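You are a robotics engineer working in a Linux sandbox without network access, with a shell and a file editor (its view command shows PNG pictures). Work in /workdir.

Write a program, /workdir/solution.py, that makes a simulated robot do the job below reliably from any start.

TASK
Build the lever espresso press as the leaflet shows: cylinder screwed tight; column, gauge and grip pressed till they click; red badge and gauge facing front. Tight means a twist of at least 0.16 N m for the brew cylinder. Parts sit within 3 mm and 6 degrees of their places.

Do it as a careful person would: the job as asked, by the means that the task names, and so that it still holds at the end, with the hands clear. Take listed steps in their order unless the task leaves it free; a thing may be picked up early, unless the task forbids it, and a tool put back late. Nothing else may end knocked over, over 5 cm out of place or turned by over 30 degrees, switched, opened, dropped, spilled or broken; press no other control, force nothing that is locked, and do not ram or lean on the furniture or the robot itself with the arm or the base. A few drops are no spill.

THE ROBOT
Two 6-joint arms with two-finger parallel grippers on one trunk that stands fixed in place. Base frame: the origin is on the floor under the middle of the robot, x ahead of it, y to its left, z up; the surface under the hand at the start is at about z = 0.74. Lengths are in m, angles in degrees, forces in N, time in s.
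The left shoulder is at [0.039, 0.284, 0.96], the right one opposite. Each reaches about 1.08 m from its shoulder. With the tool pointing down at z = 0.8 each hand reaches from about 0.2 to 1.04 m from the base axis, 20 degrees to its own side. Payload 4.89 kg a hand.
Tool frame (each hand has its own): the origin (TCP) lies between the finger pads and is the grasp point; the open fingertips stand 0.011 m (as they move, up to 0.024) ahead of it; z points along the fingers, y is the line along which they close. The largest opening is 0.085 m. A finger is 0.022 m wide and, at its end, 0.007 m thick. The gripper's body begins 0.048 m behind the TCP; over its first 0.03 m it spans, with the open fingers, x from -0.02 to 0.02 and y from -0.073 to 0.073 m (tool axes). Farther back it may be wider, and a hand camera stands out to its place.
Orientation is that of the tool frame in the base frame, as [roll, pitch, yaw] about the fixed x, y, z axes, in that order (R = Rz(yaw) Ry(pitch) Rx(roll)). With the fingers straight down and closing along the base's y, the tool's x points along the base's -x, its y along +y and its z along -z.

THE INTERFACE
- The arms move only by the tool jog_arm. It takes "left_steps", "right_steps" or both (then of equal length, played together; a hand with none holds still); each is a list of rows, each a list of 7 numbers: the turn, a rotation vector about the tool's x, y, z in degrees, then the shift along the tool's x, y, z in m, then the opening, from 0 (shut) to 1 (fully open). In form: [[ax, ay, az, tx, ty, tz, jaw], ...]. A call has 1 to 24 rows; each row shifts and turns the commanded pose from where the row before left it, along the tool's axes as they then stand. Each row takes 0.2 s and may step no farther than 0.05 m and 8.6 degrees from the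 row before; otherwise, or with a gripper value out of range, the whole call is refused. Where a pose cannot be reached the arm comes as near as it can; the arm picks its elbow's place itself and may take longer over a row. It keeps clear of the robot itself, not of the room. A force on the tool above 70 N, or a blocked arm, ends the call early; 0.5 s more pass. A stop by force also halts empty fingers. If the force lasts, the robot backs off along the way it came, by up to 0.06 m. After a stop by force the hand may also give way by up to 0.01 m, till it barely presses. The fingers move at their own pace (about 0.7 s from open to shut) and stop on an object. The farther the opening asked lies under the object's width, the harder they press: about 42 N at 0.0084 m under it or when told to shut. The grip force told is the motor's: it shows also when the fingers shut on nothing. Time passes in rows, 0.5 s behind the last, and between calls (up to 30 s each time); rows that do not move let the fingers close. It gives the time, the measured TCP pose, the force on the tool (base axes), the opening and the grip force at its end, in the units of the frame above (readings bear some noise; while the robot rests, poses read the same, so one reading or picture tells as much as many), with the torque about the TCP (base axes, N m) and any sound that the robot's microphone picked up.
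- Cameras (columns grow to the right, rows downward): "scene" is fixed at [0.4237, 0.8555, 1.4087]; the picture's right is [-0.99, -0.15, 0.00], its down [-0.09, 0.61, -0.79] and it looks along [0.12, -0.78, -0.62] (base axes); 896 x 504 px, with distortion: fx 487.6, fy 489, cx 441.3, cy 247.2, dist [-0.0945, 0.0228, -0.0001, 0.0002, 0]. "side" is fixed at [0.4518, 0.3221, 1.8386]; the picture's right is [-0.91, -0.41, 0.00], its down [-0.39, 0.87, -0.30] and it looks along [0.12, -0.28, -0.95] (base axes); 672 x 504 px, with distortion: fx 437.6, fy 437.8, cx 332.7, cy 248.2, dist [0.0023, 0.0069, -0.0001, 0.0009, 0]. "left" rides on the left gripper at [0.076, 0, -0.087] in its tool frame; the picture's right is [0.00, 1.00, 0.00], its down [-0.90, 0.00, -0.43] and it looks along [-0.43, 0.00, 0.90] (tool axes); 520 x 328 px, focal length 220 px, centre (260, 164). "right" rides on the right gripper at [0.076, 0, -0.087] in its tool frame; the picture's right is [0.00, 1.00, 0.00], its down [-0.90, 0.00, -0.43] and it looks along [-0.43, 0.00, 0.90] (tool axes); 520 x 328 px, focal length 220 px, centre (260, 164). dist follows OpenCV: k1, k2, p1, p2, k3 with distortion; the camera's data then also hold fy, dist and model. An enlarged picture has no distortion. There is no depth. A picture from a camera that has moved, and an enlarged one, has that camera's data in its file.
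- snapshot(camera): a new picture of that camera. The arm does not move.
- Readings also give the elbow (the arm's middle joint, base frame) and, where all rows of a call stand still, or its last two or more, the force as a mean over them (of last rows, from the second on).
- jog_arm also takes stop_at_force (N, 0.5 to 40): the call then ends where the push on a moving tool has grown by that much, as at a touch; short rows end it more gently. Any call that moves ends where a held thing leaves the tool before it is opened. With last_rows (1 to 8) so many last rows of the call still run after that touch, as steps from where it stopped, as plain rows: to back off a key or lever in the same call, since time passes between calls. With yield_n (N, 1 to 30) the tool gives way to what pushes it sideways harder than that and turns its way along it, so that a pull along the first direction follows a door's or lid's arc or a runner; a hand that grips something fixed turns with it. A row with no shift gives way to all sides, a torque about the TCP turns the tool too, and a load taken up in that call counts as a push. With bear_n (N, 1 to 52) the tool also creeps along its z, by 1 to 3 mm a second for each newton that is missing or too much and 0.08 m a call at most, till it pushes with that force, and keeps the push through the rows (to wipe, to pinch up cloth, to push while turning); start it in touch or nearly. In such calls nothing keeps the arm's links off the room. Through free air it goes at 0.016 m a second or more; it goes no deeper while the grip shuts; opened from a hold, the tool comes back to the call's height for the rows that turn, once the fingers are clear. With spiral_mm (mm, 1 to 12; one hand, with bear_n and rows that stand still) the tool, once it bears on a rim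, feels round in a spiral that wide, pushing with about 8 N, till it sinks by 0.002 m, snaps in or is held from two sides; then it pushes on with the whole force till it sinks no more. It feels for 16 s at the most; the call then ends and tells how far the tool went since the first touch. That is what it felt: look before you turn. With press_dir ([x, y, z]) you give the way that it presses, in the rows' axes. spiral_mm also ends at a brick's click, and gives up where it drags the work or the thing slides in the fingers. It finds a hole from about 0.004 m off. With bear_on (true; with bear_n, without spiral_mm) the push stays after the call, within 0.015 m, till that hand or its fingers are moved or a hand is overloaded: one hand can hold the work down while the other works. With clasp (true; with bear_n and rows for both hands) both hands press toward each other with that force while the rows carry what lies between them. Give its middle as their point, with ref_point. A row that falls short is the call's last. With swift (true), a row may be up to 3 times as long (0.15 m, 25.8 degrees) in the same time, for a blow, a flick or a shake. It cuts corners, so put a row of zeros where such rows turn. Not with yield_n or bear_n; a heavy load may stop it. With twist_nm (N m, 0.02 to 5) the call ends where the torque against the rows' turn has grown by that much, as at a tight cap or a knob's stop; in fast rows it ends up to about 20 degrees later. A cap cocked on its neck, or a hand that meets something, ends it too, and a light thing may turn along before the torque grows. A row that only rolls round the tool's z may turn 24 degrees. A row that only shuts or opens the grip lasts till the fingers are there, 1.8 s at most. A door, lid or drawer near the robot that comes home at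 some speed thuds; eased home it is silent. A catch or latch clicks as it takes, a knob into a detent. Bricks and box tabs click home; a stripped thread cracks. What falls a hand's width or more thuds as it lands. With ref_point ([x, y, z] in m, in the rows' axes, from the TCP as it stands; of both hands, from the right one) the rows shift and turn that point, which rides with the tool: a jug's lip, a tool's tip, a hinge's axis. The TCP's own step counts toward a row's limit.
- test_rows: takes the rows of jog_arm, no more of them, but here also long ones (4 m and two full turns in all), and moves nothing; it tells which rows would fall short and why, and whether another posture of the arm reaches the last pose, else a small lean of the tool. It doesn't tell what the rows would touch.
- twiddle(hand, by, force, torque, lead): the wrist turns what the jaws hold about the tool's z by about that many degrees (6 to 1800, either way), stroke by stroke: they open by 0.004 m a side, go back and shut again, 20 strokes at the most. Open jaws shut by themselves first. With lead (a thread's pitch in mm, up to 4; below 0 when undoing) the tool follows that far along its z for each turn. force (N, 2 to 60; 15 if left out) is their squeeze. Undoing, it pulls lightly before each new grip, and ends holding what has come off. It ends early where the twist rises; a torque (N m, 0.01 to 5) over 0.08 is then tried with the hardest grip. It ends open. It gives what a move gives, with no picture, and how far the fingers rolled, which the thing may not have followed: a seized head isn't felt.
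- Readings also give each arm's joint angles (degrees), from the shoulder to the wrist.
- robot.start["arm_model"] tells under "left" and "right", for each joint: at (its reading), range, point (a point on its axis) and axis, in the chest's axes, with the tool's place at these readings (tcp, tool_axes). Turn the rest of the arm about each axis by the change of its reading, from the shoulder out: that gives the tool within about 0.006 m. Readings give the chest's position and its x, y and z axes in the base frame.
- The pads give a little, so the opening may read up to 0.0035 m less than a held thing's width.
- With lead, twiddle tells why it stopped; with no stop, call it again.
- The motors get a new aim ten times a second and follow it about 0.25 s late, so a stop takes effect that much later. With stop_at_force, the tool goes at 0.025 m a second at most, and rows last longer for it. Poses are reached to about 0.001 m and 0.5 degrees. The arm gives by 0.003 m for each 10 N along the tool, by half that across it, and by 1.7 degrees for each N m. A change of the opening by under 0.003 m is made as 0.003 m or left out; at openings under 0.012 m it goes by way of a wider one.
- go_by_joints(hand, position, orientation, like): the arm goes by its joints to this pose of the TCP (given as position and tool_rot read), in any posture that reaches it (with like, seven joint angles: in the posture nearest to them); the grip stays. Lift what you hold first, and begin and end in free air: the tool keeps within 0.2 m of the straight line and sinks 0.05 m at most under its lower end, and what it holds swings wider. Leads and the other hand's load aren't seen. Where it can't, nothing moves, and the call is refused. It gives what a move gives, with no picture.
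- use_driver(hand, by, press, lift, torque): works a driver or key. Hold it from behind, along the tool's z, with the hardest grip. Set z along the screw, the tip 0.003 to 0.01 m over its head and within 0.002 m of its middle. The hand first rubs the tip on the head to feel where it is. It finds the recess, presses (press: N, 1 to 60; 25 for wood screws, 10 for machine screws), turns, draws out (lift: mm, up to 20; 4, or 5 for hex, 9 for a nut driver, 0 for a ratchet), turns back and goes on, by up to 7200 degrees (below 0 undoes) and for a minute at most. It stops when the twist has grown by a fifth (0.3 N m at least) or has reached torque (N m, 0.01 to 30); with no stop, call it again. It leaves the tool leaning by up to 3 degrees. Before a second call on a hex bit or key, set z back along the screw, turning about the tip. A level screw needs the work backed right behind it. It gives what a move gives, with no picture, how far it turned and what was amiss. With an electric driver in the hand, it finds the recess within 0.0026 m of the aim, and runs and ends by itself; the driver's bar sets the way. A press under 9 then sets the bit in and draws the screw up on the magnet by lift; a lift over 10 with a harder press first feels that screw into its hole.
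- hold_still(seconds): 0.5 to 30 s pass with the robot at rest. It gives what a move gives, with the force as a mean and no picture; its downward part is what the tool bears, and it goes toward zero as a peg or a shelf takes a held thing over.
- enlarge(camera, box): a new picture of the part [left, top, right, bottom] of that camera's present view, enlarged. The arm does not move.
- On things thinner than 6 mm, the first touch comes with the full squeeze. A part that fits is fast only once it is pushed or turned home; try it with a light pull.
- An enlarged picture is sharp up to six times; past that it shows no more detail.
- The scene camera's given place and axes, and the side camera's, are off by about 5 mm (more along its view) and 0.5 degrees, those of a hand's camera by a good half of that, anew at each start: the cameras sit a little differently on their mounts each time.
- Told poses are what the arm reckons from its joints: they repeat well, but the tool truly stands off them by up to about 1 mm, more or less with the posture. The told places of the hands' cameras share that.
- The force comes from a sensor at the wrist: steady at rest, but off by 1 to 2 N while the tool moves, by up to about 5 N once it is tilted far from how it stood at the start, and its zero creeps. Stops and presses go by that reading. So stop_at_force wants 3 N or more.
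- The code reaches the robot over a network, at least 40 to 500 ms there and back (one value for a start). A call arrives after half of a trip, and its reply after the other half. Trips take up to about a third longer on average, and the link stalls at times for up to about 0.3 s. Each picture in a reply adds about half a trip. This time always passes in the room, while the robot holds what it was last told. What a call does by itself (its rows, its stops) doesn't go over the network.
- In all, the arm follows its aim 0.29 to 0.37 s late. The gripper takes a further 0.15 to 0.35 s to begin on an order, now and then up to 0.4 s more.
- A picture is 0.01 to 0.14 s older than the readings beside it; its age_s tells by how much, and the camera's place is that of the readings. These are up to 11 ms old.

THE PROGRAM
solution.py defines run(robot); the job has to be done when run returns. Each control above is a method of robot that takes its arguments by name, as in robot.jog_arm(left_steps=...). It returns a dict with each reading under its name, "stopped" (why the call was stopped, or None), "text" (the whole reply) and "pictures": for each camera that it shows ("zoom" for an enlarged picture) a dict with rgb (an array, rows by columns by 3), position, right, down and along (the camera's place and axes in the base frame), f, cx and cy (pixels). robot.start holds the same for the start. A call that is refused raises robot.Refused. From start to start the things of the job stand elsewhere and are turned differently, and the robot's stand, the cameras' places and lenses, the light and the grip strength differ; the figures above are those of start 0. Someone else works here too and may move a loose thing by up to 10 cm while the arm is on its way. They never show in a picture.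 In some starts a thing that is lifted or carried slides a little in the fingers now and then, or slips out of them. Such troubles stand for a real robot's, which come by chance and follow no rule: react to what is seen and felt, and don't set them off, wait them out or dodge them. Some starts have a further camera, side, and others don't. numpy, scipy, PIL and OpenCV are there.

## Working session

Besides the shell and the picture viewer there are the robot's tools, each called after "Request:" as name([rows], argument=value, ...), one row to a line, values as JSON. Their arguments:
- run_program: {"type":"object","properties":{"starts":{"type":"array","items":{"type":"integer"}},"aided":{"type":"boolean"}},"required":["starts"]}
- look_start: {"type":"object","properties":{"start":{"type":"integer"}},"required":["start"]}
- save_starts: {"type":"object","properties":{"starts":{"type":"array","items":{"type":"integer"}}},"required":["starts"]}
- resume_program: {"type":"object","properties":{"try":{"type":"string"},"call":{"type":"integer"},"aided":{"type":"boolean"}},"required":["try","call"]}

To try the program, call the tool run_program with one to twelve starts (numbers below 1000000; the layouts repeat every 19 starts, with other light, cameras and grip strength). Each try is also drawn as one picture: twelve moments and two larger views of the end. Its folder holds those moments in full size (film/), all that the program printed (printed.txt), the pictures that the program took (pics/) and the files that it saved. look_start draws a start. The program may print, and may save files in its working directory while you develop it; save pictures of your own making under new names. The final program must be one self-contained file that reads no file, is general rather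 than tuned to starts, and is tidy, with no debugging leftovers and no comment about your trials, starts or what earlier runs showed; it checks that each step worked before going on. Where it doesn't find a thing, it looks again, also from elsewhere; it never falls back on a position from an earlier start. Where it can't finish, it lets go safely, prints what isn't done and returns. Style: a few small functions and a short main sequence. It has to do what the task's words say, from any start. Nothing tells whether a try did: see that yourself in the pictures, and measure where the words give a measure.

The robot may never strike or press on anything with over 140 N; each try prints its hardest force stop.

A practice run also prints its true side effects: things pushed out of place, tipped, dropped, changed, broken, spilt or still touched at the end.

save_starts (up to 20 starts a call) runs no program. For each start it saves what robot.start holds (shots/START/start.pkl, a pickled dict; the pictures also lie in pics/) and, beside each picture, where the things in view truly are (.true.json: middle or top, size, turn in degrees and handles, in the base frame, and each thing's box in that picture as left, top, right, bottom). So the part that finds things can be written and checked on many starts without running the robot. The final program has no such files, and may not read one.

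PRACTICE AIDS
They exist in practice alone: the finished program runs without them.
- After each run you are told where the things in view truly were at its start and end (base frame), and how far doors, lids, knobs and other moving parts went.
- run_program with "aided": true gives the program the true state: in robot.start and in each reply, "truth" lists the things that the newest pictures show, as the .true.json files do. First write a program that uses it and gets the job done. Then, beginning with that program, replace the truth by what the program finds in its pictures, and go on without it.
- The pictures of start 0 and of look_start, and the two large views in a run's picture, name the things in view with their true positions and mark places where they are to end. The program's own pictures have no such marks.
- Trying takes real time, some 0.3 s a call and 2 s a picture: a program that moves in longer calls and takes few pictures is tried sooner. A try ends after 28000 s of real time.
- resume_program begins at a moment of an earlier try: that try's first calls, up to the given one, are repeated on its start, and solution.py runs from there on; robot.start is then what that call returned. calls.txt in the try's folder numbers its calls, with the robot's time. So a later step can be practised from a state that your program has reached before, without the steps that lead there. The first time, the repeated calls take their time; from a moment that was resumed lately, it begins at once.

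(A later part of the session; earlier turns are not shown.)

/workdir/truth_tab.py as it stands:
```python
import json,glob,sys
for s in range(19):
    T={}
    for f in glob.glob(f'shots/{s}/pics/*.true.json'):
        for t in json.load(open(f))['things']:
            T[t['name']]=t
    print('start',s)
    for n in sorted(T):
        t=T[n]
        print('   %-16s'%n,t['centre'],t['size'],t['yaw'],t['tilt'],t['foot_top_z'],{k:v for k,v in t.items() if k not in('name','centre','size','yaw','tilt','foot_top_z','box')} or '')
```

View /workdir/shots/0/pics/000_scene.png

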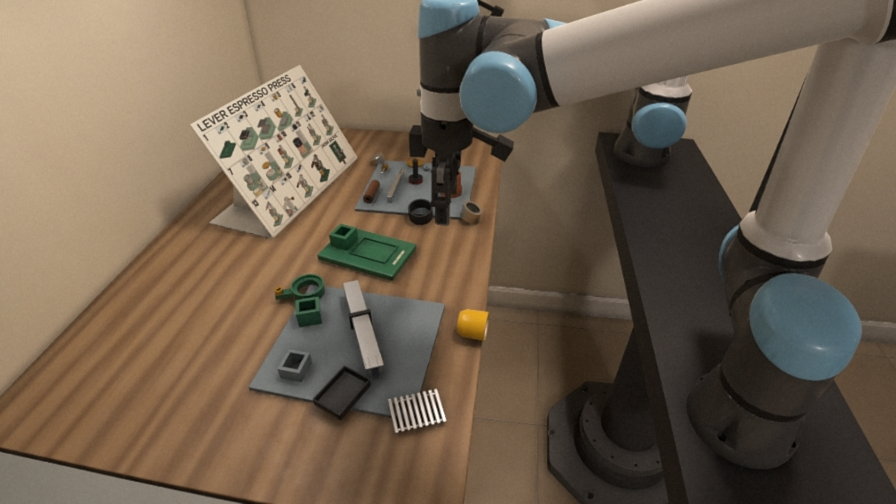

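```bash
cd /workdir; python3 truth_tab.py > truth_tab.txt; python3 - <<'E'
import json,glob,collections
D=collections.defaultdict(list)
for s in range(19):
    T={}
    for f in glob.glob(f'shots/{s}/pics/*.true.json'):
        for t in json.load(open(f))['things']:
            T[t['name']]=t
    for n,t in T.items(): D[n].append((s,t))
for n in sorted(D):
    print(n, D[n][0][1]['size'])
    for s,t in D[n]:
        print('   ',s,t['centre'],t['yaw'],t['tilt'],t['foot_top_z'])
E
```

```text
brew arm [0.098, 0.127, 0.034]
    0 [0.801, 0.232, 0.766] 23.0 0 [0.749, 0.783]
    1 [0.735, 0.244, 0.766] -61.0 0 [0.749, 0.783]
    2 [0.82, 0.258, 0.766] 68.0 0 [0.749, 0.783]
    3 [0.673, 0.216, 0.766] -130.0 0 [0.749, 0.783]
    4 [0.797, 0.221, 0.766] -39.0 0 [0.749, 0.783]
    5 [0.747, 0.187, 0.766] 179.0 0 [0.749, 0.783]
    6 [0.723, 0.137, 0.766] -3.0 0 [0.749, 0.783]
    7 [0.656, 0.16, 0.764] 44.0 6 [0.738, 0.789]
    8 [0.699, 0.143, 0.766] -87.0 0 [0.749, 0.783]
    9 [0.46, 0.285, 0.766] 168.0 0 [0.749, 0.783]
    10 [0.586, 0.253, 0.766] -17.0 0 [0.749, 0.783]
    11 [0.712, 0.282, 0.764] 9.0 7 [0.739, 0.788]
    12 [0.548, 0.298, 0.766] -158.0 0 [0.749, 0.783]
    13 [0.689, 0.177, 0.766] 5.0 0 [0.749, 0.783]
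    14 [0.616, 0.284, 0.766] -90.0 0 [0.749, 0.783]
    15 [0.569, 0.196, 0.767] 117.0 10 [0.738, 0.797]
    16 [0.66, 0.197, 0.766] 30.0 0 [0.749, 0.783]
    17 [0.715, 0.238, 0.766] 32.0 0 [0.749, 0.783]
    18 [0.749, 0.221, 0.766] -17.0 0 [0.749, 0.783]
brew cylinder [0.057, 0.057, 0.056]
    0 [0.567, -0.219, 0.777] 158.0 0 [0.749, 0.805]
    1 [0.638, -0.344, 0.777] -53.0 0 [0.749, 0.805]
    2 [0.61, -0.381, 0.773] -87.0 12 [0.738, 0.809]
    3 [0.478, -0.291, 0.777] -98.0 0 [0.749, 0.805]
    4 [0.597, -0.33, 0.777] 131.0 0 [0.749, 0.805]
    5 [0.623, -0.341, 0.777] 163.0 0 [0.749, 0.805]
    6 [0.597, -0.463, 0.777] -81.0 0 [0.749, 0.805]
    7 [0.426, -0.315, 0.777] 165.0 0 [0.749, 0.805]
    8 [0.468, -0.455, 0.774] -40.0 15 [0.737, 0.812]
    9 [0.31, -0.131, 0.777] -179.0 0 [0.749, 0.805]
    10 [0.64, -0.38, 0.773] 44.0 11 [0.739, 0.807]
    11 [0.451, -0.379, 0.773] -105.0 11 [0.738, 0.808]
    12 [0.428, -0.359, 0.777] 94.0 0 [0.749, 0.805]
    13 [0.507, -0.297, 0.777] 33.0 0 [0.749, 0.805]
    14 [0.427, -0.349, 0.777] -32.0 0 [0.749, 0.805]
    15 [0.484, -0.353, 0.777] -75.0 0 [0.749, 0.805]
    16 [0.436, -0.352, 0.777] -91.0 0 [0.749, 0.805]
    17 [0.521, -0.383, 0.777] -92.0 0 [0.749, 0.805]
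    18 [0.559, -0.349, 0.772] -156.0 10 [0.739, 0.806]
column [0.04, 0.036, 0.21]
    0 [0.661, 0.284, 0.766] -153.0 92 [0.744, 0.789]
    1 [0.835, 0.394, 0.763] -31.0 87 [0.736, 0.79]
    2 [0.651, 0.384, 0.766] -39.0 92 [0.744, 0.789]
    3 [0.671, 0.33, 0.766] 85.0 94 [0.741, 0.791]
    4 [0.738, 0.362, 0.766] 151.0 93 [0.743, 0.789]
    5 [0.762, 0.456, 0.765] -134.0 96 [0.735, 0.796]
    6 [0.821, 0.283, 0.766] -158.0 95 [0.739, 0.793]
    7 [0.585, 0.415, 0.761] 41.0 86 [0.735, 0.787]
    8 [0.583, 0.182, 0.766] -173.0 92 [0.744, 0.789]
    9 [0.477, 0.458, 0.763] 109.0 93 [0.734, 0.792]
    10 [0.546, 0.408, 0.766] 116.0 94 [0.74, 0.792]
    11 [0.612, 0.236, 0.766] 166.0 92 [0.744, 0.789]
    12 [0.535, 0.433, 0.765] 138.0 97 [0.735, 0.796]
    13 [0.682, 0.423, 0.766] 97.0 93 [0.743, 0.79]
    14 [0.689, 0.383, 0.766] -175.0 93 [0.743, 0.79]
    15 [0.678, 0.366, 0.765] 103.0 97 [0.735, 0.796]
    16 [0.644, 0.393, 0.766] -13.0 92 [0.744, 0.789]
    17 [0.76, 0.399, 0.762] -174.0 93 [0.734, 0.791]
    18 [0.811, 0.442, 0.762] 88.0 93 [0.734, 0.79]
drip grate [0.056, 0.08, 0.009]
    0 [0.533, 0.433, 0.75] 114.0 10 [0.739, 0.761]
    1 [0.597, 0.318, 0.753] -90.0 0 [0.749, 0.758]
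    2 [0.769, 0.423, 0.749] -95.0 11 [0.739, 0.759]
    3 [0.521, 0.275, 0.753] -137.0 0 [0.749, 0.758]
    4 [0.638, 0.294, 0.753] 141.0 0 [0.749, 0.758]
    5 [0.543, 0.294, 0.753] -134.0 0 [0.749, 0.758]
    6 [0.606, 0.14, 0.753] 98.0 0 [0.749, 0.758]
    7 [0.403, 0.261, 0.753] -86.0 0 [0.749, 0.758]
    8 [0.574, 0.346, 0.75] -90.0 11 [0.74, 0.76]
    9 [0.32, 0.31, 0.753] -90.0 0 [0.749, 0.758]
    10 [0.403, 0.276, 0.753] -84.0 0 [0.749, 0.758]
    11 [0.481, 0.269, 0.753] -109.0 0 [0.749, 0.758]
    12 [0.362, 0.346, 0.753] 101.0 0 [0.749, 0.758]
    13 [0.517, 0.258, 0.753] -45.0 0 [0.749, 0.758]
    14 [0.472, 0.334, 0.753] -90.0 0 [0.749, 0.758]
    15 [0.522, 0.407, 0.753] -19.0 0 [0.749, 0.758]
    16 [0.512, 0.231, 0.753] 78.0 0 [0.749, 0.758]
    17 [0.56, 0.241, 0.753] 4.0 0 [0.749, 0.758]
    18 [0.625, 0.379, 0.753] -81.0 0 [0.749, 0.758]
drip pan [0.056, 0.08, 0.016]
    0 [0.656, 0.421, 0.757] 158.0 0 [0.749, 0.765]
    1 [0.616, 0.45, 0.757] 6.0 12 [0.74, 0.773]
    2 [0.585, 0.444, 0.756] 158.0 11 [0.74, 0.773]
    3 [0.456, 0.411, 0.757] 173.0 0 [0.749, 0.765]
    4 [0.509, 0.359, 0.757] 49.0 0 [0.749, 0.765]
    5 [0.543, 0.429, 0.757] -67.0 0 [0.749, 0.765]
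    6 [0.712, 0.314, 0.757] 42.0 0 [0.749, 0.765]
    7 [0.37, 0.352, 0.757] -176.0 0 [0.749, 0.765]
    8 [0.472, 0.349, 0.754] -5.0 13 [0.74, 0.769]
    9 [0.273, 0.435, 0.757] -51.0 0 [0.749, 0.765]
    10 [0.406, 0.441, 0.756] 8.0 10 [0.74, 0.771]
    11 [0.418, 0.443, 0.757] -176.0 12 [0.74, 0.773]
    12 [0.427, 0.447, 0.757] -148.0 0 [0.749, 0.765]
    13 [0.487, 0.411, 0.757] 104.0 0 [0.749, 0.765]
    14 [0.503, 0.446, 0.757] -120.0 0 [0.749, 0.765]
    15 [0.438, 0.44, 0.757] -8.0 0 [0.749, 0.765]
    16 [0.405, 0.354, 0.757] 63.0 0 [0.749, 0.765]
    17 [0.485, 0.382, 0.757] -125.0 0 [0.749, 0.765]
    18 [0.855, 0.357, 0.755] 1.0 14 [0.74, 0.769]
enamel beaker [0.052, 0.051, 0.05]
    0 [0.465, 0.251, 0.765] 85.0 90 [0.74, 0.791]
    1 [0.56, 0.217, 0.774] 75.0 0 [0.749, 0.799]
    2 [0.591, 0.134, 0.765] -19.0 88 [0.738, 0.793]
    3 [0.484, 0.181, 0.774] -107.0 0 [0.749, 0.799]
    4 [0.54, 0.201, 0.774] -141.0 0 [0.749, 0.799]
    5 [0.587, 0.119, 0.765] -171.0 89 [0.733, 0.796]
    6 [0.55, 0.072, 0.769] -166.0 17 [0.736, 0.802]
    7 [0.409, 0.173, 0.774] -86.0 0 [0.749, 0.799]
    8 [0.508, 0.099, 0.774] -64.0 0 [0.749, 0.799]
    9 [0.308, 0.123, 0.765] 8.0 89 [0.73, 0.799]
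    10 [0.398, 0.122, 0.765] -8.0 88 [0.731, 0.8]
    11 [0.478, 0.124, 0.765] -174.0 89 [0.73, 0.799]
    12 [0.384, 0.218, 0.774] -43.0 0 [0.749, 0.799]
    13 [0.629, 0.348, 0.774] 22.0 0 [0.749, 0.799]
    14 [0.491, 0.233, 0.774] 116.0 0 [0.749, 0.799]
    15 [0.414, 0.286, 0.774] 165.0 0 [0.749, 0.799]
    16 [0.404, 0.199, 0.774] 124.0 0 [0.749, 0.799]
    17 [0.496, 0.116, 0.765] -157.0 88 [0.737, 0.793]
    18 [0.519, 0.21, 0.765] 93.0 89 [0.728, 0.801]
frame board [0.26, 0.28, 0.034]
    0 [0.67, 0.31, 0.757] -93.0 0 [0.74, 0.774]
    3 [0.588, 0.302, 0.757] -92.0 0 [0.74, 0.774]
    4 [0.646, 0.314, 0.757] -82.0 0 [0.74, 0.774]
    5 [0.667, 0.311, 0.757] -89.0 0 [0.74, 0.774]
    6 [0.708, 0.186, 0.757] -89.0 0 [0.74, 0.774]
    8 [0.632, 0.227, 0.757] -87.0 0 [0.74, 0.774]
    13 [0.62, 0.305, 0.757] -89.0 0 [0.74, 0.774]
    16 [0.523, 0.301, 0.757] -85.0 0 [0.74, 0.774]
    17 [0.596, 0.284, 0.757] -95.0 0 [0.74, 0.774]
    18 [0.707, 0.291, 0.757] -88.0 0 [0.74, 0.774]
heat sleeve [0.059, 0.059, 0.03]
    0 [0.625, -0.1, 0.762] -7.0 14 [0.739, 0.784]
    1 [0.703, -0.163, 0.764] -89.0 0 [0.749, 0.779]
    2 [0.655, -0.123, 0.764] 170.0 0 [0.749, 0.779]
    3 [0.574, -0.146, 0.764] -98.0 0 [0.749, 0.779]
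    4 [0.643, -0.175, 0.764] 172.0 0 [0.749, 0.779]
    5 [0.654, -0.144, 0.764] -91.0 0 [0.749, 0.779]
    6 [0.713, -0.264, 0.764] -96.0 0 [0.749, 0.779]
    7 [0.532, -0.169, 0.764] 25.0 0 [0.749, 0.779]
    8 [0.601, -0.222, 0.764] 68.0 0 [0.749, 0.779]
    9 [0.403, -0.158, 0.764] -96.0 0 [0.749, 0.779]
    10 [0.499, -0.121, 0.764] 91.0 0 [0.749, 0.779]
    11 [0.654, -0.378, 0.761] -2.0 13 [0.739, 0.783]
    12 [0.519, -0.108, 0.763] -133.0 17 [0.736, 0.79]
    13 [0.604, -0.263, 0.764] -175.0 0 [0.749, 0.779]
    14 [0.551, -0.189, 0.764] -93.0 0 [0.749, 0.779]
    15 [0.554, -0.137, 0.764] -87.0 0 [0.749, 0.779]
    16 [0.508, -0.125, 0.764] 117.0 0 [0.749, 0.779]
    17 [0.607, -0.175, 0.764] -62.0 0 [0.749, 0.779]
    18 [0.724, -0.13, 0.764] -95.0 0 [0.749, 0.779]
hinge pin [0.018, 0.018, 0.044]
    0 [0.766, -0.298, 0.758] -180.0 90 [0.747, 0.768]
    1 [0.826, -0.308, 0.758] -179.0 90 [0.747, 0.768]
    2 [0.846, -0.287, 0.758] -176.0 90 [0.747, 0.768]
    3 [0.69, -0.301, 0.758] -177.0 90 [0.747, 0.768]
    4 [0.764, -0.299, 0.758] -179.0 90 [0.747, 0.768]
    5 [0.771, -0.293, 0.758] 179.0 90 [0.747, 0.768]
    6 [0.818, -0.423, 0.758] 174.0 90 [0.747, 0.768]
    7 [0.631, -0.355, 0.758] 175.0 90 [0.747, 0.768]
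    8 [0.723, -0.399, 0.758] -179.0 90 [0.747, 0.768]
    9 [0.509, -0.316, 0.758] 174.0 90 [0.747, 0.768]
    10 [0.616, -0.298, 0.758] -180.0 90 [0.747, 0.768]
    11 [0.698, -0.291, 0.758] -178.0 90 [0.747, 0.768]
    12 [0.647, -0.301, 0.758] -180.0 90 [0.747, 0.768]
    13 [0.72, -0.31, 0.758] 176.0 90 [0.747, 0.768]
    14 [0.663, -0.342, 0.758] 177.0 90 [0.747, 0.768]
    15 [0.681, -0.277, 0.758] -177.0 90 [0.747, 0.768]
    16 [0.637, -0.311, 0.758] 180.0 90 [0.747, 0.768]
    17 [0.729, -0.363, 0.758] 178.0 90 [0.747, 0.768]
    18 [0.831, -0.287, 0.758] 175.0 90 [0.747, 0.768]
lever [0.012, 0.019, 0.158]
    0 [0.713, -0.224, 0.759] 0.0 90 [0.749, 0.768]
    1 [0.772, -0.234, 0.759] 1.0 90 [0.749, 0.768]
    2 [0.789, -0.216, 0.759] 4.0 90 [0.749, 0.768]
    3 [0.634, -0.229, 0.759] 2.0 90 [0.749, 0.768]
    4 [0.71, -0.226, 0.759] 1.0 90 [0.749, 0.768]
    5 [0.72, -0.218, 0.759] -1.0 90 [0.749, 0.768]
    6 [0.773, -0.343, 0.759] -6.0 90 [0.749, 0.768]
    7 [0.585, -0.277, 0.759] -5.0 90 [0.749, 0.768]
    8 [0.668, -0.326, 0.759] 1.0 90 [0.749, 0.768]
    9 [0.464, -0.237, 0.759] -6.0 90 [0.749, 0.768]
    10 [0.563, -0.224, 0.759] 0.0 90 [0.749, 0.768]
    11 [0.642, -0.219, 0.759] 2.0 90 [0.749, 0.768]
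    12 [0.593, -0.227, 0.759] 0.0 90 [0.749, 0.768]
    13 [0.673, -0.232, 0.759] -4.0 90 [0.749, 0.768]
    14 [0.615, -0.265, 0.759] -3.0 90 [0.749, 0.768]
    15 [0.625, -0.206, 0.759] 3.0 90 [0.749, 0.768]
    16 [0.584, -0.236, 0.759] 0.0 90 [0.749, 0.768]
    17 [0.679, -0.287, 0.759] -2.0 90 [0.749, 0.768]
    18 [0.785, -0.208, 0.759] -5.0 90 [0.749, 0.768]
lever board [0.26, 0.28, 0.019]
    1 [0.714, -0.251, 0.749] -89.0 0 [0.74, 0.759]
    2 [0.732, -0.235, 0.749] -86.0 0 [0.74, 0.759]
    7 [0.525, -0.287, 0.749] -95.0 0 [0.74, 0.759]
    10 [0.505, -0.24, 0.749] -90.0 0 [0.74, 0.759]
    11 [0.585, -0.237, 0.749] -88.0 0 [0.74, 0.759]
    12 [0.535, -0.243, 0.749] -90.0 0 [0.74, 0.759]
    14 [0.556, -0.278, 0.749] -93.0 0 [0.74, 0.759]
    15 [0.568, -0.224, 0.749] -87.0 0 [0.74, 0.759]
lever grip [0.026, 0.026, 0.08]
    0 [0.766, -0.177, 0.762] 0.0 90 [0.747, 0.777]
    1 [0.824, -0.186, 0.762] 1.0 90 [0.747, 0.777]
    2 [0.839, -0.166, 0.762] 3.0 90 [0.747, 0.777]
    3 [0.685, -0.18, 0.762] 2.0 90 [0.747, 0.777]
    4 [0.761, -0.178, 0.762] 1.0 90 [0.747, 0.777]
    5 [0.774, -0.172, 0.762] -1.0 90 [0.747, 0.777]
    6 [0.831, -0.302, 0.762] -6.0 90 [0.747, 0.777]
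    7 [0.642, -0.235, 0.762] -5.0 90 [0.747, 0.777]
    8 [0.72, -0.277, 0.762] 1.0 90 [0.747, 0.777]
    9 [0.521, -0.195, 0.762] -6.0 90 [0.747, 0.777]
    10 [0.616, -0.177, 0.762] 0.0 90 [0.747, 0.777]
    11 [0.693, -0.17, 0.762] 2.0 90 [0.747, 0.777]
    12 [0.646, -0.179, 0.762] 0.0 90 [0.747, 0.777]
    13 [0.73, -0.189, 0.762] -4.0 90 [0.747, 0.777]
    14 [0.67, -0.221, 0.762] -3.0 90 [0.747, 0.777]
    15 [0.676, -0.156, 0.762] 3.0 90 [0.747, 0.777]
    16 [0.637, -0.189, 0.762] 0.0 90 [0.747, 0.777]
    17 [0.733, -0.242, 0.762] -2.0 90 [0.747, 0.777]
    18 [0.842, -0.166, 0.762] -5.0 90 [0.747, 0.777]
piston [0.038, 0.038, 0.065]
    0 [0.668, -0.261, 0.782] 152.0 0 [0.749, 0.814]
    1 [0.69, -0.243, 0.782] 96.0 0 [0.749, 0.814]
    2 [0.735, -0.056, 0.763] -177.0 82 [0.732, 0.794]
    3 [0.565, -0.248, 0.782] -88.0 0 [0.749, 0.814]
    4 [0.64, -0.244, 0.782] -89.0 0 [0.749, 0.814]
    5 [0.539, -0.194, 0.782] 154.0 0 [0.749, 0.814]
    6 [0.676, -0.349, 0.782] -120.0 0 [0.749, 0.814]
    7 [0.588, -0.499, 0.754] 3.0 103 [0.721, 0.787]
    8 [0.606, -0.361, 0.782] 33.0 0 [0.749, 0.814]
    9 [0.37, -0.446, 0.754] 7.0 103 [0.721, 0.787]
    10 [0.378, -0.159, 0.782] 61.0 0 [0.749, 0.814]
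    11 [0.515, -0.254, 0.782] 113.0 0 [0.749, 0.814]
    12 [0.509, -0.279, 0.782] -180.0 0 [0.749, 0.814]
    13 [0.637, -0.449, 0.754] 163.0 103 [0.721, 0.787]
    14 [0.567, -0.3, 0.782] -131.0 0 [0.749, 0.814]
    15 [0.552, -0.207, 0.782] -1.0 0 [0.749, 0.814]
    16 [0.528, -0.263, 0.782] -9.0 0 [0.749, 0.814]
    17 [0.608, -0.301, 0.782] -92.0 0 [0.749, 0.814]
    18 [0.692, -0.268, 0.782] 167.0 0 [0.749, 0.814]
press basket [0.049, 0.049, 0.031]
    0 [0.507, -0.113, 0.762] -32.0 26 [0.734, 0.791]
    1 [0.607, -0.157, 0.764] 61.0 0 [0.749, 0.78]
    2 [0.813, -0.357, 0.764] -115.0 0 [0.749, 0.78]
    3 [0.473, -0.124, 0.764] -93.0 0 [0.749, 0.78]
    4 [0.514, -0.175, 0.764] 16.0 0 [0.749, 0.78]
    5 [0.539, -0.119, 0.764] 1.0 0 [0.749, 0.78]
    6 [0.631, -0.224, 0.764] -144.0 0 [0.749, 0.78]
    7 [0.425, -0.198, 0.764] 144.0 0 [0.749, 0.78]
    8 [0.572, -0.447, 0.764] 3.0 0 [0.749, 0.78]
    9 [0.384, -0.242, 0.764] 152.0 0 [0.749, 0.78]
    10 [0.456, -0.358, 0.764] 94.0 0 [0.749, 0.78]
    11 [0.461, -0.144, 0.764] 52.0 0 [0.749, 0.78]
    12 [0.386, -0.177, 0.762] -29.0 23 [0.735, 0.789]
    13 [0.609, -0.163, 0.764] 105.0 0 [0.749, 0.78]
    14 [0.42, -0.124, 0.76] -94.0 17 [0.737, 0.784]
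    15 [0.65, -0.366, 0.76] 52.0 17 [0.736, 0.785]
    16 [0.426, -0.161, 0.764] -90.0 0 [0.749, 0.78]
    17 [0.523, -0.208, 0.764] -92.0 0 [0.749, 0.78]
    18 [0.635, -0.12, 0.764] -95.0 0 [0.749, 0.78]
press foot [0.12, 0.185, 0.05]
    0 [0.715, 0.055, 0.765] -104.0 0 [0.74, 0.79]
    1 [0.774, 0.033, 0.765] 42.0 0 [0.74, 0.79]
    2 [0.705, 0.034, 0.765] -107.0 0 [0.74, 0.79]
    3 [0.511, 0.034, 0.765] -81.0 0 [0.74, 0.79]
    4 [0.657, 0.007, 0.765] -114.0 0 [0.74, 0.79]
    5 [0.67, 0.026, 0.765] 91.0 0 [0.74, 0.79]
    6 [0.761, -0.073, 0.765] 1.0 0 [0.74, 0.79]
    7 [0.488, -0.006, 0.765] -6.0 0 [0.74, 0.79]
    8 [0.603, -0.061, 0.765] 57.0 0 [0.74, 0.79]
    9 [0.366, 0.044, 0.765] -77.0 0 [0.74, 0.79]
    10 [0.555, 0.038, 0.765] 171.0 0 [0.74, 0.79]
    11 [0.563, 0.029, 0.765] 84.0 0 [0.74, 0.79]
    12 [0.595, 0.087, 0.765] 84.0 0 [0.74, 0.79]
    13 [0.602, -0.01, 0.765] 78.0 0 [0.74, 0.79]
    14 [0.577, 0.017, 0.765] 106.0 0 [0.74, 0.79]
    15 [0.586, 0.027, 0.765] -87.0 0 [0.74, 0.79]
    16 [0.575, 0.025, 0.765] -86.0 0 [0.74, 0.79]
    17 [0.716, 0.042, 0.765] 95.0 0 [0.74, 0.79]
    18 [0.762, 0.018, 0.765] -91.0 0 [0.74, 0.79]
press leaflet [0.42, 0.193, 0.265]
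    9 [0.725, -0.209, 0.873] -75.0 0 [0.74, 1.005]
pressure gauge [0.04, 0.018, 0.058]
    0 [0.805, -0.369, 0.754] -142.0 75 [0.731, 0.777]
    1 [0.796, -0.361, 0.758] 8.0 90 [0.749, 0.767]
    2 [0.704, -0.357, 0.758] 42.0 90 [0.749, 0.767]
    3 [0.552, -0.307, 0.76] -138.0 94 [0.749, 0.771]
    4 [0.805, -0.357, 0.756] 66.0 103 [0.738, 0.773]
    5 [0.681, -0.325, 0.758] -1.0 90 [0.749, 0.767]
    6 [0.688, -0.412, 0.758] -93.0 90 [0.749, 0.767]
    7 [0.532, -0.358, 0.758] 176.0 90 [0.749, 0.767]
    8 [0.737, -0.485, 0.753] -177.0 71 [0.735, 0.771]
    9 [0.484, -0.37, 0.758] -69.0 90 [0.749, 0.767]
    10 [0.359, -0.275, 0.757] -115.0 105 [0.738, 0.775]
    11 [0.594, -0.232, 0.758] 180.0 90 [0.749, 0.767]
    12 [0.498, -0.343, 0.758] 154.0 90 [0.749, 0.767]
    13 [0.763, -0.368, 0.753] -162.0 84 [0.736, 0.77]
    14 [0.511, -0.36, 0.758] -171.0 90 [0.749, 0.767]
    15 [0.581, -0.284, 0.758] 46.0 90 [0.749, 0.767]
    16 [0.526, -0.369, 0.758] 93.0 90 [0.749, 0.767]
    17 [0.656, -0.422, 0.758] 174.0 90 [0.749, 0.767]
    18 [0.7, -0.332, 0.758] -106.0 90 [0.749, 0.767]
shower plate [0.047, 0.047, 0.009]
    0 [0.688, -0.353, 0.753] 128.0 0 [0.749, 0.758]
    1 [0.614, -0.247, 0.753] -89.0 0 [0.749, 0.758]
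    2 [0.646, -0.202, 0.753] -70.0 0 [0.749, 0.758]
    3 [0.638, -0.38, 0.752] 125.0 28 [0.733, 0.77]
    4 [0.552, -0.241, 0.753] -89.0 0 [0.749, 0.758]
    5 [0.521, -0.301, 0.753] 16.0 0 [0.749, 0.758]
    6 [0.598, -0.35, 0.753] -167.0 0 [0.749, 0.758]
    7 [0.505, -0.286, 0.753] 98.0 0 [0.749, 0.758]
    8 [0.532, -0.332, 0.753] 32.0 0 [0.749, 0.758]
    9 [0.279, -0.237, 0.753] 101.0 0 [0.749, 0.758]
    10 [0.424, -0.235, 0.753] 150.0 0 [0.749, 0.758]
    11 [0.44, -0.222, 0.752] -79.0 30 [0.735, 0.769]
    12 [0.443, -0.277, 0.753] -101.0 0 [0.749, 0.758]
    13 [0.512, -0.209, 0.753] 79.0 0 [0.749, 0.758]
    14 [0.422, -0.2, 0.753] 81.0 0 [0.749, 0.758]
    15 [0.468, -0.224, 0.753] -87.0 0 [0.749, 0.758]
    16 [0.374, -0.246, 0.75] 116.0 19 [0.735, 0.764]
    17 [0.536, -0.285, 0.753] -24.0 0 [0.749, 0.758]
    18 [0.602, -0.205, 0.753] 18.0 0 [0.749, 0.758]
```

```bash
cd /workdir; python3 - <<'E'
from PIL import Image
ims=[Image.open(f'shots/{s}/pics/000_scene.png').crop((120,40,570,470)) for s in range(19)]
for k in range(0,19,8):
    sub=ims[k:k+8]
    W=Image.new('RGB',(450*4,430*2))
    for i,im in enumerate(sub): W.paste(im,((i%4)*450,(i//4)*430))
    W.save(f'ov{k}.png')
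E
```

```text
(no output)
```

View /workdir/ov0.png

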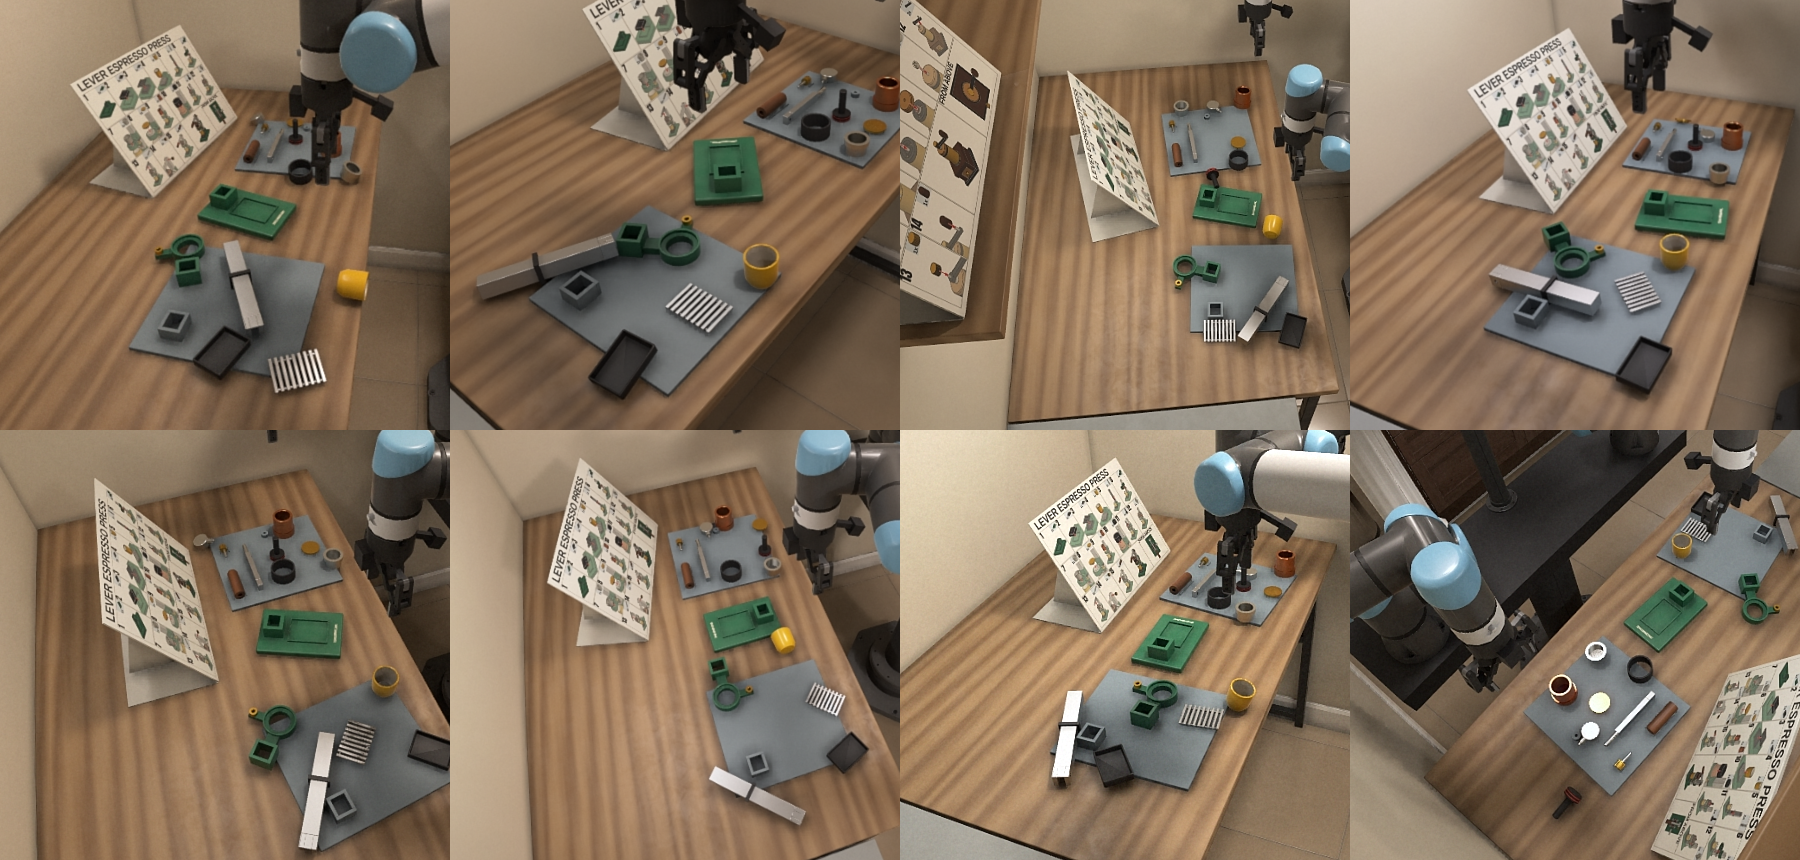

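```bash
cd /workdir; cat > solution.py <<'E'
import numpy as np
from PIL import Image
def run(robot):
    for name,box in [('scene',[185,55,365,245]),('side',[120,0,310,210])]:
        try:
            r=robot.enlarge(camera=name,box=box)
            print(r['text'], {k:(v['rgb'].shape,v['f']) for k,v in r['pictures'].items()})
        except Exception as e: print(e)
    r=robot.jog_arm(right_steps=[[0,-8,0,0,0,0,1]]*5)
    print(r['text'], r.keys(), r['pictures'].keys())
    r=robot.snapshot(camera='right')
    print(r['text'], r.keys(), r['pictures'].keys())
    r=robot.enlarge(camera='right',box=[200,50,400,250])
    print(r['text'], {k:(v['rgb'].shape,v['f']) for k,v in r['pictures'].items()})
E
```

```text
(no output)
```

Request:
run_program(starts=[0], aided=true)

```text
start 0: the program ran to its end; ended at 3 s after 5 calls; force stops 0; side effects: none; picture: runs/002_start0/film.png
truly, at the start (base frame, m): press foot middle [0.715, 0.055, 0.765], turned -104.0 degrees; drip pan middle [0.656, 0.421, 0.757], turned 158.0 degrees; drip grate middle [0.533, 0.433, 0.75], turned 114.0 degrees; enamel beaker middle [0.465, 0.251, 0.765], turned 85.0 degrees; brew arm middle [0.801, 0.232, 0.766], turned 23.0 degrees; press basket middle [0.507, -0.113, 0.762], turned -32.0 degrees; shower plate middle [0.688, -0.353, 0.753], turned 128.0 degrees; heat sleeve middle [0.625, -0.1, 0.762], turned -7.0 degrees; piston middle [0.668, -0.261, 0.782], turned 152.0 degrees; lever middle [0.713, -0.224, 0.759], turned 0.0 degrees; hinge pin middle [0.766, -0.298, 0.758], turned -180.0 degrees; column middle [0.661, 0.284, 0.766], turned -153.0 degrees; brew cylinder middle [0.567, -0.219, 0.777], turned 158.0 degrees; pressure gauge middle [0.805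, -0.369, 0.754], turned -142.0 degrees; lever grip middle [0.766, -0.177, 0.762], turned 0.0 degrees; frame board middle [0.67, 0.31, 0.757], turned -93.0 degrees
truly, at the end (base frame, m): press foot middle [0.715, 0.055, 0.765], turned -104.0 degrees; drip pan middle [0.656, 0.421, 0.757], turned 158.0 degrees; drip grate middle [0.533, 0.433, 0.75], turned 114.0 degrees; enamel beaker middle [0.465, 0.251, 0.765], turned 85.0 degrees; brew arm middle [0.801, 0.232, 0.766], turned 23.0 degrees; press basket middle [0.507, -0.113, 0.762], turned -32.0 degrees; shower plate middle [0.688, -0.353, 0.753], turned 128.0 degrees; heat sleeve middle [0.625, -0.1, 0.762], turned -7.0 degrees; piston middle [0.668, -0.261, 0.782], turned 152.0 degrees; lever middle [0.713, -0.224, 0.759], turned 0.0 degrees; hinge pin middle [0.766, -0.298, 0.758], turned -180.0 degrees; column middle [0.661, 0.284, 0.766], turned -153.0 degrees; brew cylinder middle [0.567, -0.219, 0.777], turned 158.0 degrees; pressure gauge middle [0.805, -0.369, 0.754], turned -142.0 degrees; lever grip middle [0.766, -0.177, 0.762], turned 0.0 degrees; frame board middle [0.67, 0.31, 0.757], turned -93.0 degrees
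2.56 times; it has an f, cx and cy of its own {'zoom': ((506, 896, 3), 1250.2)}
2.41 times; it has an f, cx and cy of its own {'zoom': ((506, 672, 3), 1055.8)}
clock: 2.3
left_position: [0.518, 0.2133, 0.9948]
left_tool_rot: [-180.0, 0.0, 180.0]
left_force: [0.2, -0.2, 0.3]
left_moment: [0.03, 0.02, 0.0]
left_grip_width: 0.0852
left_finger_force: 0.1
left_joint angles: [8.8, 2.9, 0.0, 109.2, 112.1, 90.0, 8.8]
left_elbow: [0.08, 0.4099, 1.384]
right_position: [0.5612, -0.3645, 1.0618]
right_tool_rot: [179.9, 40.0, 179.9]
right_force: [-0.7, -1.1, -0.2]
right_moment: [0.11, -0.06, 0.11]
right_grip_width: 0.0852
right_finger_force: 0.0
right_joint angles: [-13.4, -13.2, 0.0, 132.2, 158.2, 81.4, -10.3]
right_elbow: [-0.0329, -0.391, 1.3739]
right joints allow a turn about the tool's z of: [180.0, -160.0]
chest position: [-0.0002, -0.0001, 0.9599]
chest axes: [[1.0, -0.0001, 0.0], [0.0001, 1.0, 0.0], [0.0, 0.0, 1.0]] dict_keys(['stopped', 'text', 'clock', 'left_position', 'left_tool_rot', 'left_force', 'left_moment', 'left_grip_width', 'left_finger_force', 'left_joint angles', 'left_elbow', 'right_position', 'right_tool_rot', 'right_force', 'right_moment', 'right_grip_width', 'right_finger_force', 'right_joint angles', 'right_elbow', "right joints allow a turn about the tool's z of", 'chest position', 'chest axes', 'truth', 'pictures']) dict_keys([])
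taken dict_keys(['stopped', 'text', 'taken', 'truth', 'pictures']) dict_keys(['right'])
1.64 times; it has an f, cx and cy of its own {'zoom': ((328, 520, 3), 361.3)}
```

```bash
cd /workdir; mkdir -p dev; cat > dev/base0.py <<'E'
import numpy as np, pickle, json
from PIL import Image
from scipy.spatial.transform import Rotation as Rot
def rpy(v): return Rot.from_euler('xyz',v,degrees=True).as_matrix()
def rv(v): return Rot.from_rotvec(v,degrees=True).as_matrix()
DOWN=np.diag([-1.,1,-1])
CAM_T=np.array([0.076,0,-0.087])
CAM_R=np.array([[0,1,0],[-0.9033,0,-0.429],[-0.429,0,0.9033]]).T
class Bot:
    def __init__(s,robot):
        s.r=robot; s.st=dict(robot.start); s.jaw={'left':1.,'right':1.}
    def up(s,r):
        s.st.update(r); return r
    def pose(s,h): return np.array(s.st[h+'_position']),rpy(s.st[h+'_tool_rot'])
    def rows(s,h,p,R,step=0.045,ang=8,jaw=None):
        p0,R0=s.pose(h)
        w=Rot.from_matrix(R0.T@R).as_rotvec(degrees=True)
        n=int(max(1,np.ceil(np.linalg.norm(p-p0)/step),np.ceil(np.linalg.norm(w)/ang)))
        if jaw is not None: s.jaw[h]=jaw
        out=[]
        for i in range(n):
            Ri=R0@rv(w*i/n)
            out.append([*(w/n),*(Ri.T@(p-p0)/n),s.jaw[h]])
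        return [[float(x) for x in r] for r in out]
    def go(s,h,p,R,jaw=None,step=0.045,ang=8,**kw):
        p=np.array(p,float)
        rows=s.rows(h,p,R,step,ang,jaw)
        while rows:
            r=s.up(s.r.jog_arm(**{h+'_steps':rows[:24]},**kw)); rows=rows[24:]
            if r['stopped']: print('STOP',r['stopped']); break
        p1,R1=s.pose(h)
        e=np.linalg.norm(p1-p); a=np.degrees(Rot.from_matrix(R1.T@R).magnitude())
        if e>0.002 or a>1: print('miss',h,p,round(e,4),round(a,1))
        return r
    def cam_to(s,h,c,look,down):
        look=np.array(look,float); look/=np.linalg.norm(look)
        down=np.array(down,float); down-=look*(down@look); down/=np.linalg.norm(down)
        Rc=np.array([np.cross(down,look),down,look]).T
        R=Rc@CAM_R.T
        return s.go(h,np.array(c)-R@CAM_T,R)
E
cat dev/base0.py > solution.py; cat >> solution.py <<'E'
def run(robot):
    b=Bot(robot)
    b.go('left',[0.45,0.35,1.1],DOWN)
    n=np.array([np.cos(np.radians(15))*0.8,np.sin(np.radians(15))*0.8,-0.6])
    c=np.array([0.96,-0.2,0.875])-n*0.36
    b.cam_to('right',c,n,[0,0,1])
    r=robot.snapshot(camera='right')
    for x in range(3):
        for y in range(2):
            r=robot.enlarge(camera='right',box=[110+x*100,50+y*100,110+x*100+130,50+y*100+110])
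E
```

```text
(no output)
```

Request:
run_program(starts=[0])

```text
start 0: the program ran to its end; ended at 6 s after 9 calls; force stops 0; side effects: none; picture: runs/003_start0/film.png
truly, at the start (base frame, m): press foot middle [0.715, 0.055, 0.765], turned -104.0 degrees; drip pan middle [0.656, 0.421, 0.757], turned 158.0 degrees; drip grate middle [0.533, 0.433, 0.75], turned 114.0 degrees; enamel beaker middle [0.465, 0.251, 0.765], turned 85.0 degrees; brew arm middle [0.801, 0.232, 0.766], turned 23.0 degrees; press basket middle [0.507, -0.113, 0.762], turned -32.0 degrees; shower plate middle [0.688, -0.353, 0.753], turned 128.0 degrees; heat sleeve middle [0.625, -0.1, 0.762], turned -7.0 degrees; piston middle [0.668, -0.261, 0.782], turned 152.0 degrees; lever middle [0.713, -0.224, 0.759], turned 0.0 degrees; hinge pin middle [0.766, -0.298, 0.758], turned -180.0 degrees; column middle [0.661, 0.284, 0.766], turned -153.0 degrees; brew cylinder middle [0.567, -0.219, 0.777], turned 158.0 degrees; pressure gauge middle [0.805, -0.369, 0.754], turned -142.0 degrees; lever grip middle [0.766, -0.177, 0.762], turned 0.0 degrees; frame board middle [0.67, 0.31, 0.757], turned -93.0 degrees
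truly, at the end (base frame, m): press foot middle [0.715, 0.055, 0.765], turned -104.0 degrees; drip pan middle [0.656, 0.421, 0.757], turned 158.0 degrees; drip grate middle [0.533, 0.433, 0.75], turned 114.0 degrees; enamel beaker middle [0.465, 0.251, 0.765], turned 85.0 degrees; brew arm middle [0.801, 0.232, 0.766], turned 23.0 degrees; press basket middle [0.507, -0.113, 0.762], turned -32.0 degrees; shower plate middle [0.688, -0.353, 0.753], turned 128.0 degrees; heat sleeve middle [0.625, -0.1, 0.762], turned -7.0 degrees; piston middle [0.668, -0.261, 0.782], turned 152.0 degrees; lever middle [0.713, -0.224, 0.759], turned 0.0 degrees; hinge pin middle [0.766, -0.298, 0.758], turned -180.0 degrees; column middle [0.661, 0.284, 0.766], turned -153.0 degrees; brew cylinder middle [0.567, -0.219, 0.777], turned 158.0 degrees; pressure gauge middle [0.805, -0.369, 0.754], turned -142.0 degrees; lever grip middle [0.766, -0.177, 0.762], turned 0.0 degrees; press leaflet middle [1.002, -0.195, 0.873], turned -101.0 degrees
```

```bash
cd /workdir; ls runs/003_start0 runs/003_start0/pics; cat runs/003_start0/calls.txt | cut -c1-200
```

```text
runs/003_start0:
calls.txt
film
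film.png
pics
printed.txt
solution.py

runs/003_start0/pics:
000_left.json
000_left.png
000_right.json
000_right.png
000_scene.json
000_scene.png
000_side.json
000_side.png
003_right.json
003_right.png
004_zoom.json
004_zoom.png
005_zoom.json
005_zoom.png
006_zoom.json
006_zoom.png
007_zoom.json
007_zoom.png
009_zoom.json
009_zoom.png
010_zoom.json
010_zoom.png
1 1.8 s jog_arm
2 4.1 s jog_arm
3 4.2 s snapshot
4 4.4 s enlarge
5 4.6 s enlarge
6 4.8 s enlarge
7 5.0 s enlarge
8 5.3 s enlarge
9 5.5 s enlarge
```

View /workdir/runs/003_start0/film.png

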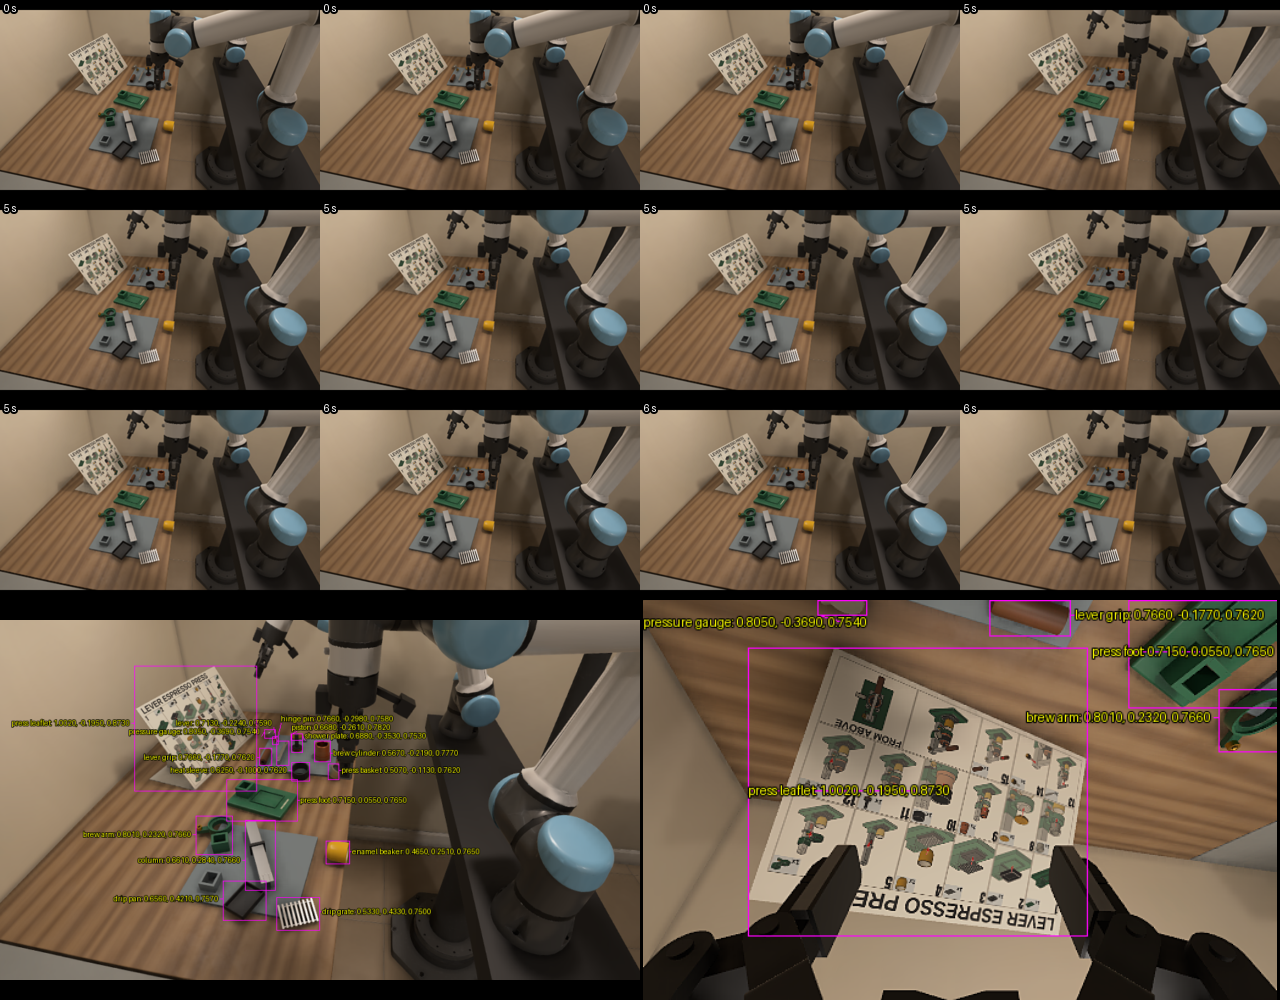

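```bash
cd /workdir; cat dev/base0.py > solution.py; cat >> solution.py <<'E'
def run(robot):
    b=Bot(robot)
    b.go('left',[0.45,0.35,1.1],DOWN)
    a=np.radians(-11)
    n=np.array([np.cos(a)*0.8,np.sin(a)*0.8,-0.6])
    up=np.array([np.cos(a)*0.6,np.sin(a)*0.6,0.8])
    side=np.array([np.sin(a),-np.cos(a),0])
    c0=np.array([1.0,-0.195,0.875])
    c=c0-n*0.33+up*0.07
    b.cam_to('right',c,n,[0,0,1])
    r=robot.snapshot(camera='right')
    P=r['pictures']['right']
    k=0
    for row in range(3):
        for col in range(6):
            X=c0+side*(col-2.5)*0.068+up*(0.075-row*0.095)
            d=X-np.array(P['position']); z=d@P['along']
            u=P['cx']+P['f']*(d@P['right'])/z; v=P['cy']+P['f']*(d@P['down'])/z
            r=robot.enlarge(camera='right',box=[int(u-55),int(v-35),int(u+55),int(v+35)])
            Image.fromarray(r['pictures']['zoom']['rgb'][::-1,::-1]).save(f'leaf_{k}.png'); k+=1
E
```

```text
(no output)
```

Request:
run_program(starts=[0])

```text
start 0: the program ran to its end; ended at 10 s after 21 calls; force stops 0; side effects: none; picture: runs/004_start0/film.png
truly, at the start (base frame, m): press foot middle [0.715, 0.055, 0.765], turned -104.0 degrees; drip pan middle [0.656, 0.421, 0.757], turned 158.0 degrees; drip grate middle [0.533, 0.433, 0.75], turned 114.0 degrees; enamel beaker middle [0.465, 0.251, 0.765], turned 85.0 degrees; brew arm middle [0.801, 0.232, 0.766], turned 23.0 degrees; press basket middle [0.507, -0.113, 0.762], turned -32.0 degrees; shower plate middle [0.688, -0.353, 0.753], turned 128.0 degrees; heat sleeve middle [0.625, -0.1, 0.762], turned -7.0 degrees; piston middle [0.668, -0.261, 0.782], turned 152.0 degrees; lever middle [0.713, -0.224, 0.759], turned 0.0 degrees; hinge pin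 middle [0.766, -0.298, 0.758], turned -180.0 degrees; column middle [0.661, 0.284, 0.766], turned -153.0 degrees; brew cylinder middle [0.567, -0.219, 0.777], turned 158.0 degrees; pressure gauge middle [0.805, -0.369, 0.754], turned -142.0 degrees; lever grip middle [0.766, -0.177, 0.762], turned 0.0 degrees; frame board middle [0.67, 0.31, 0.757], turned -93.0 degrees
truly, at the end (base frame, m): press foot middle [0.715, 0.055, 0.765], turned -104.0 degrees; drip pan middle [0.656, 0.421, 0.757], turned 158.0 degrees; drip grate middle [0.533, 0.433, 0.75], turned 114.0 degrees; enamel beaker middle [0.465, 0.251, 0.765], turned 85.0 degrees; brew arm middle [0.801, 0.232, 0.766], turned 23.0 degrees; press basket middle [0.507, -0.113, 0.762], turned -32.0 degrees; shower plate middle [0.688, -0.353, 0.753], turned 128.0 degrees; heat sleeve middle [0.625, -0.1, 0.762], turned -7.0 degrees; piston middle [0.668, -0.261, 0.782], turned 152.0 degrees; lever middle [0.713, -0.224, 0.759], turned 0.0 degrees; hinge pin middle [0.766, -0.298, 0.758], turned -180.0 degrees; column middle [0.661, 0.284, 0.766], turned -153.0 degrees; brew cylinder middle [0.567, -0.219, 0.777], turned 158.0 degrees; pressure gauge middle [0.805, -0.369, 0.754], turned -142.0 degrees; lever grip middle [0.766, -0.177, 0.762], turned 0.0 degrees; press leaflet middle [1.002, -0.195, 0.873], turned -101.0 degrees
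```

```bash
cd /workdir; ls . runs/004_start0; python3 - <<'E'
from PIL import Image
import glob
fs=[f'runs/004_start0/leaf_{k}.png' for k in range(18)]
import os
if not os.path.exists(fs[0]): fs=[f'leaf_{k}.png' for k in range(18)]
for r in range(3):
    W=Image.new('RGB',(520*3,332*2))
    for i in range(6):
        W.paste(Image.open(fs[r*6+i]),((i%3)*520,(i//3)*332))
    W.save(f'leafrow{r}.png')
E
```

```text
.:
dev
ov0.png
ov16.png
ov8.png
pics
runs
shots
solution.py
start0
truth_tab.py
truth_tab.txt

runs/004_start0:
calls.txt
film
film.png
leaf_0.png
leaf_1.png
leaf_10.png
leaf_11.png
leaf_12.png
leaf_13.png
leaf_14.png
leaf_15.png
leaf_16.png
leaf_17.png
leaf_2.png
leaf_3.png
leaf_4.png
leaf_5.png
leaf_6.png
leaf_7.png
leaf_8.png
leaf_9.png
pics
printed.txt
solution.py
```

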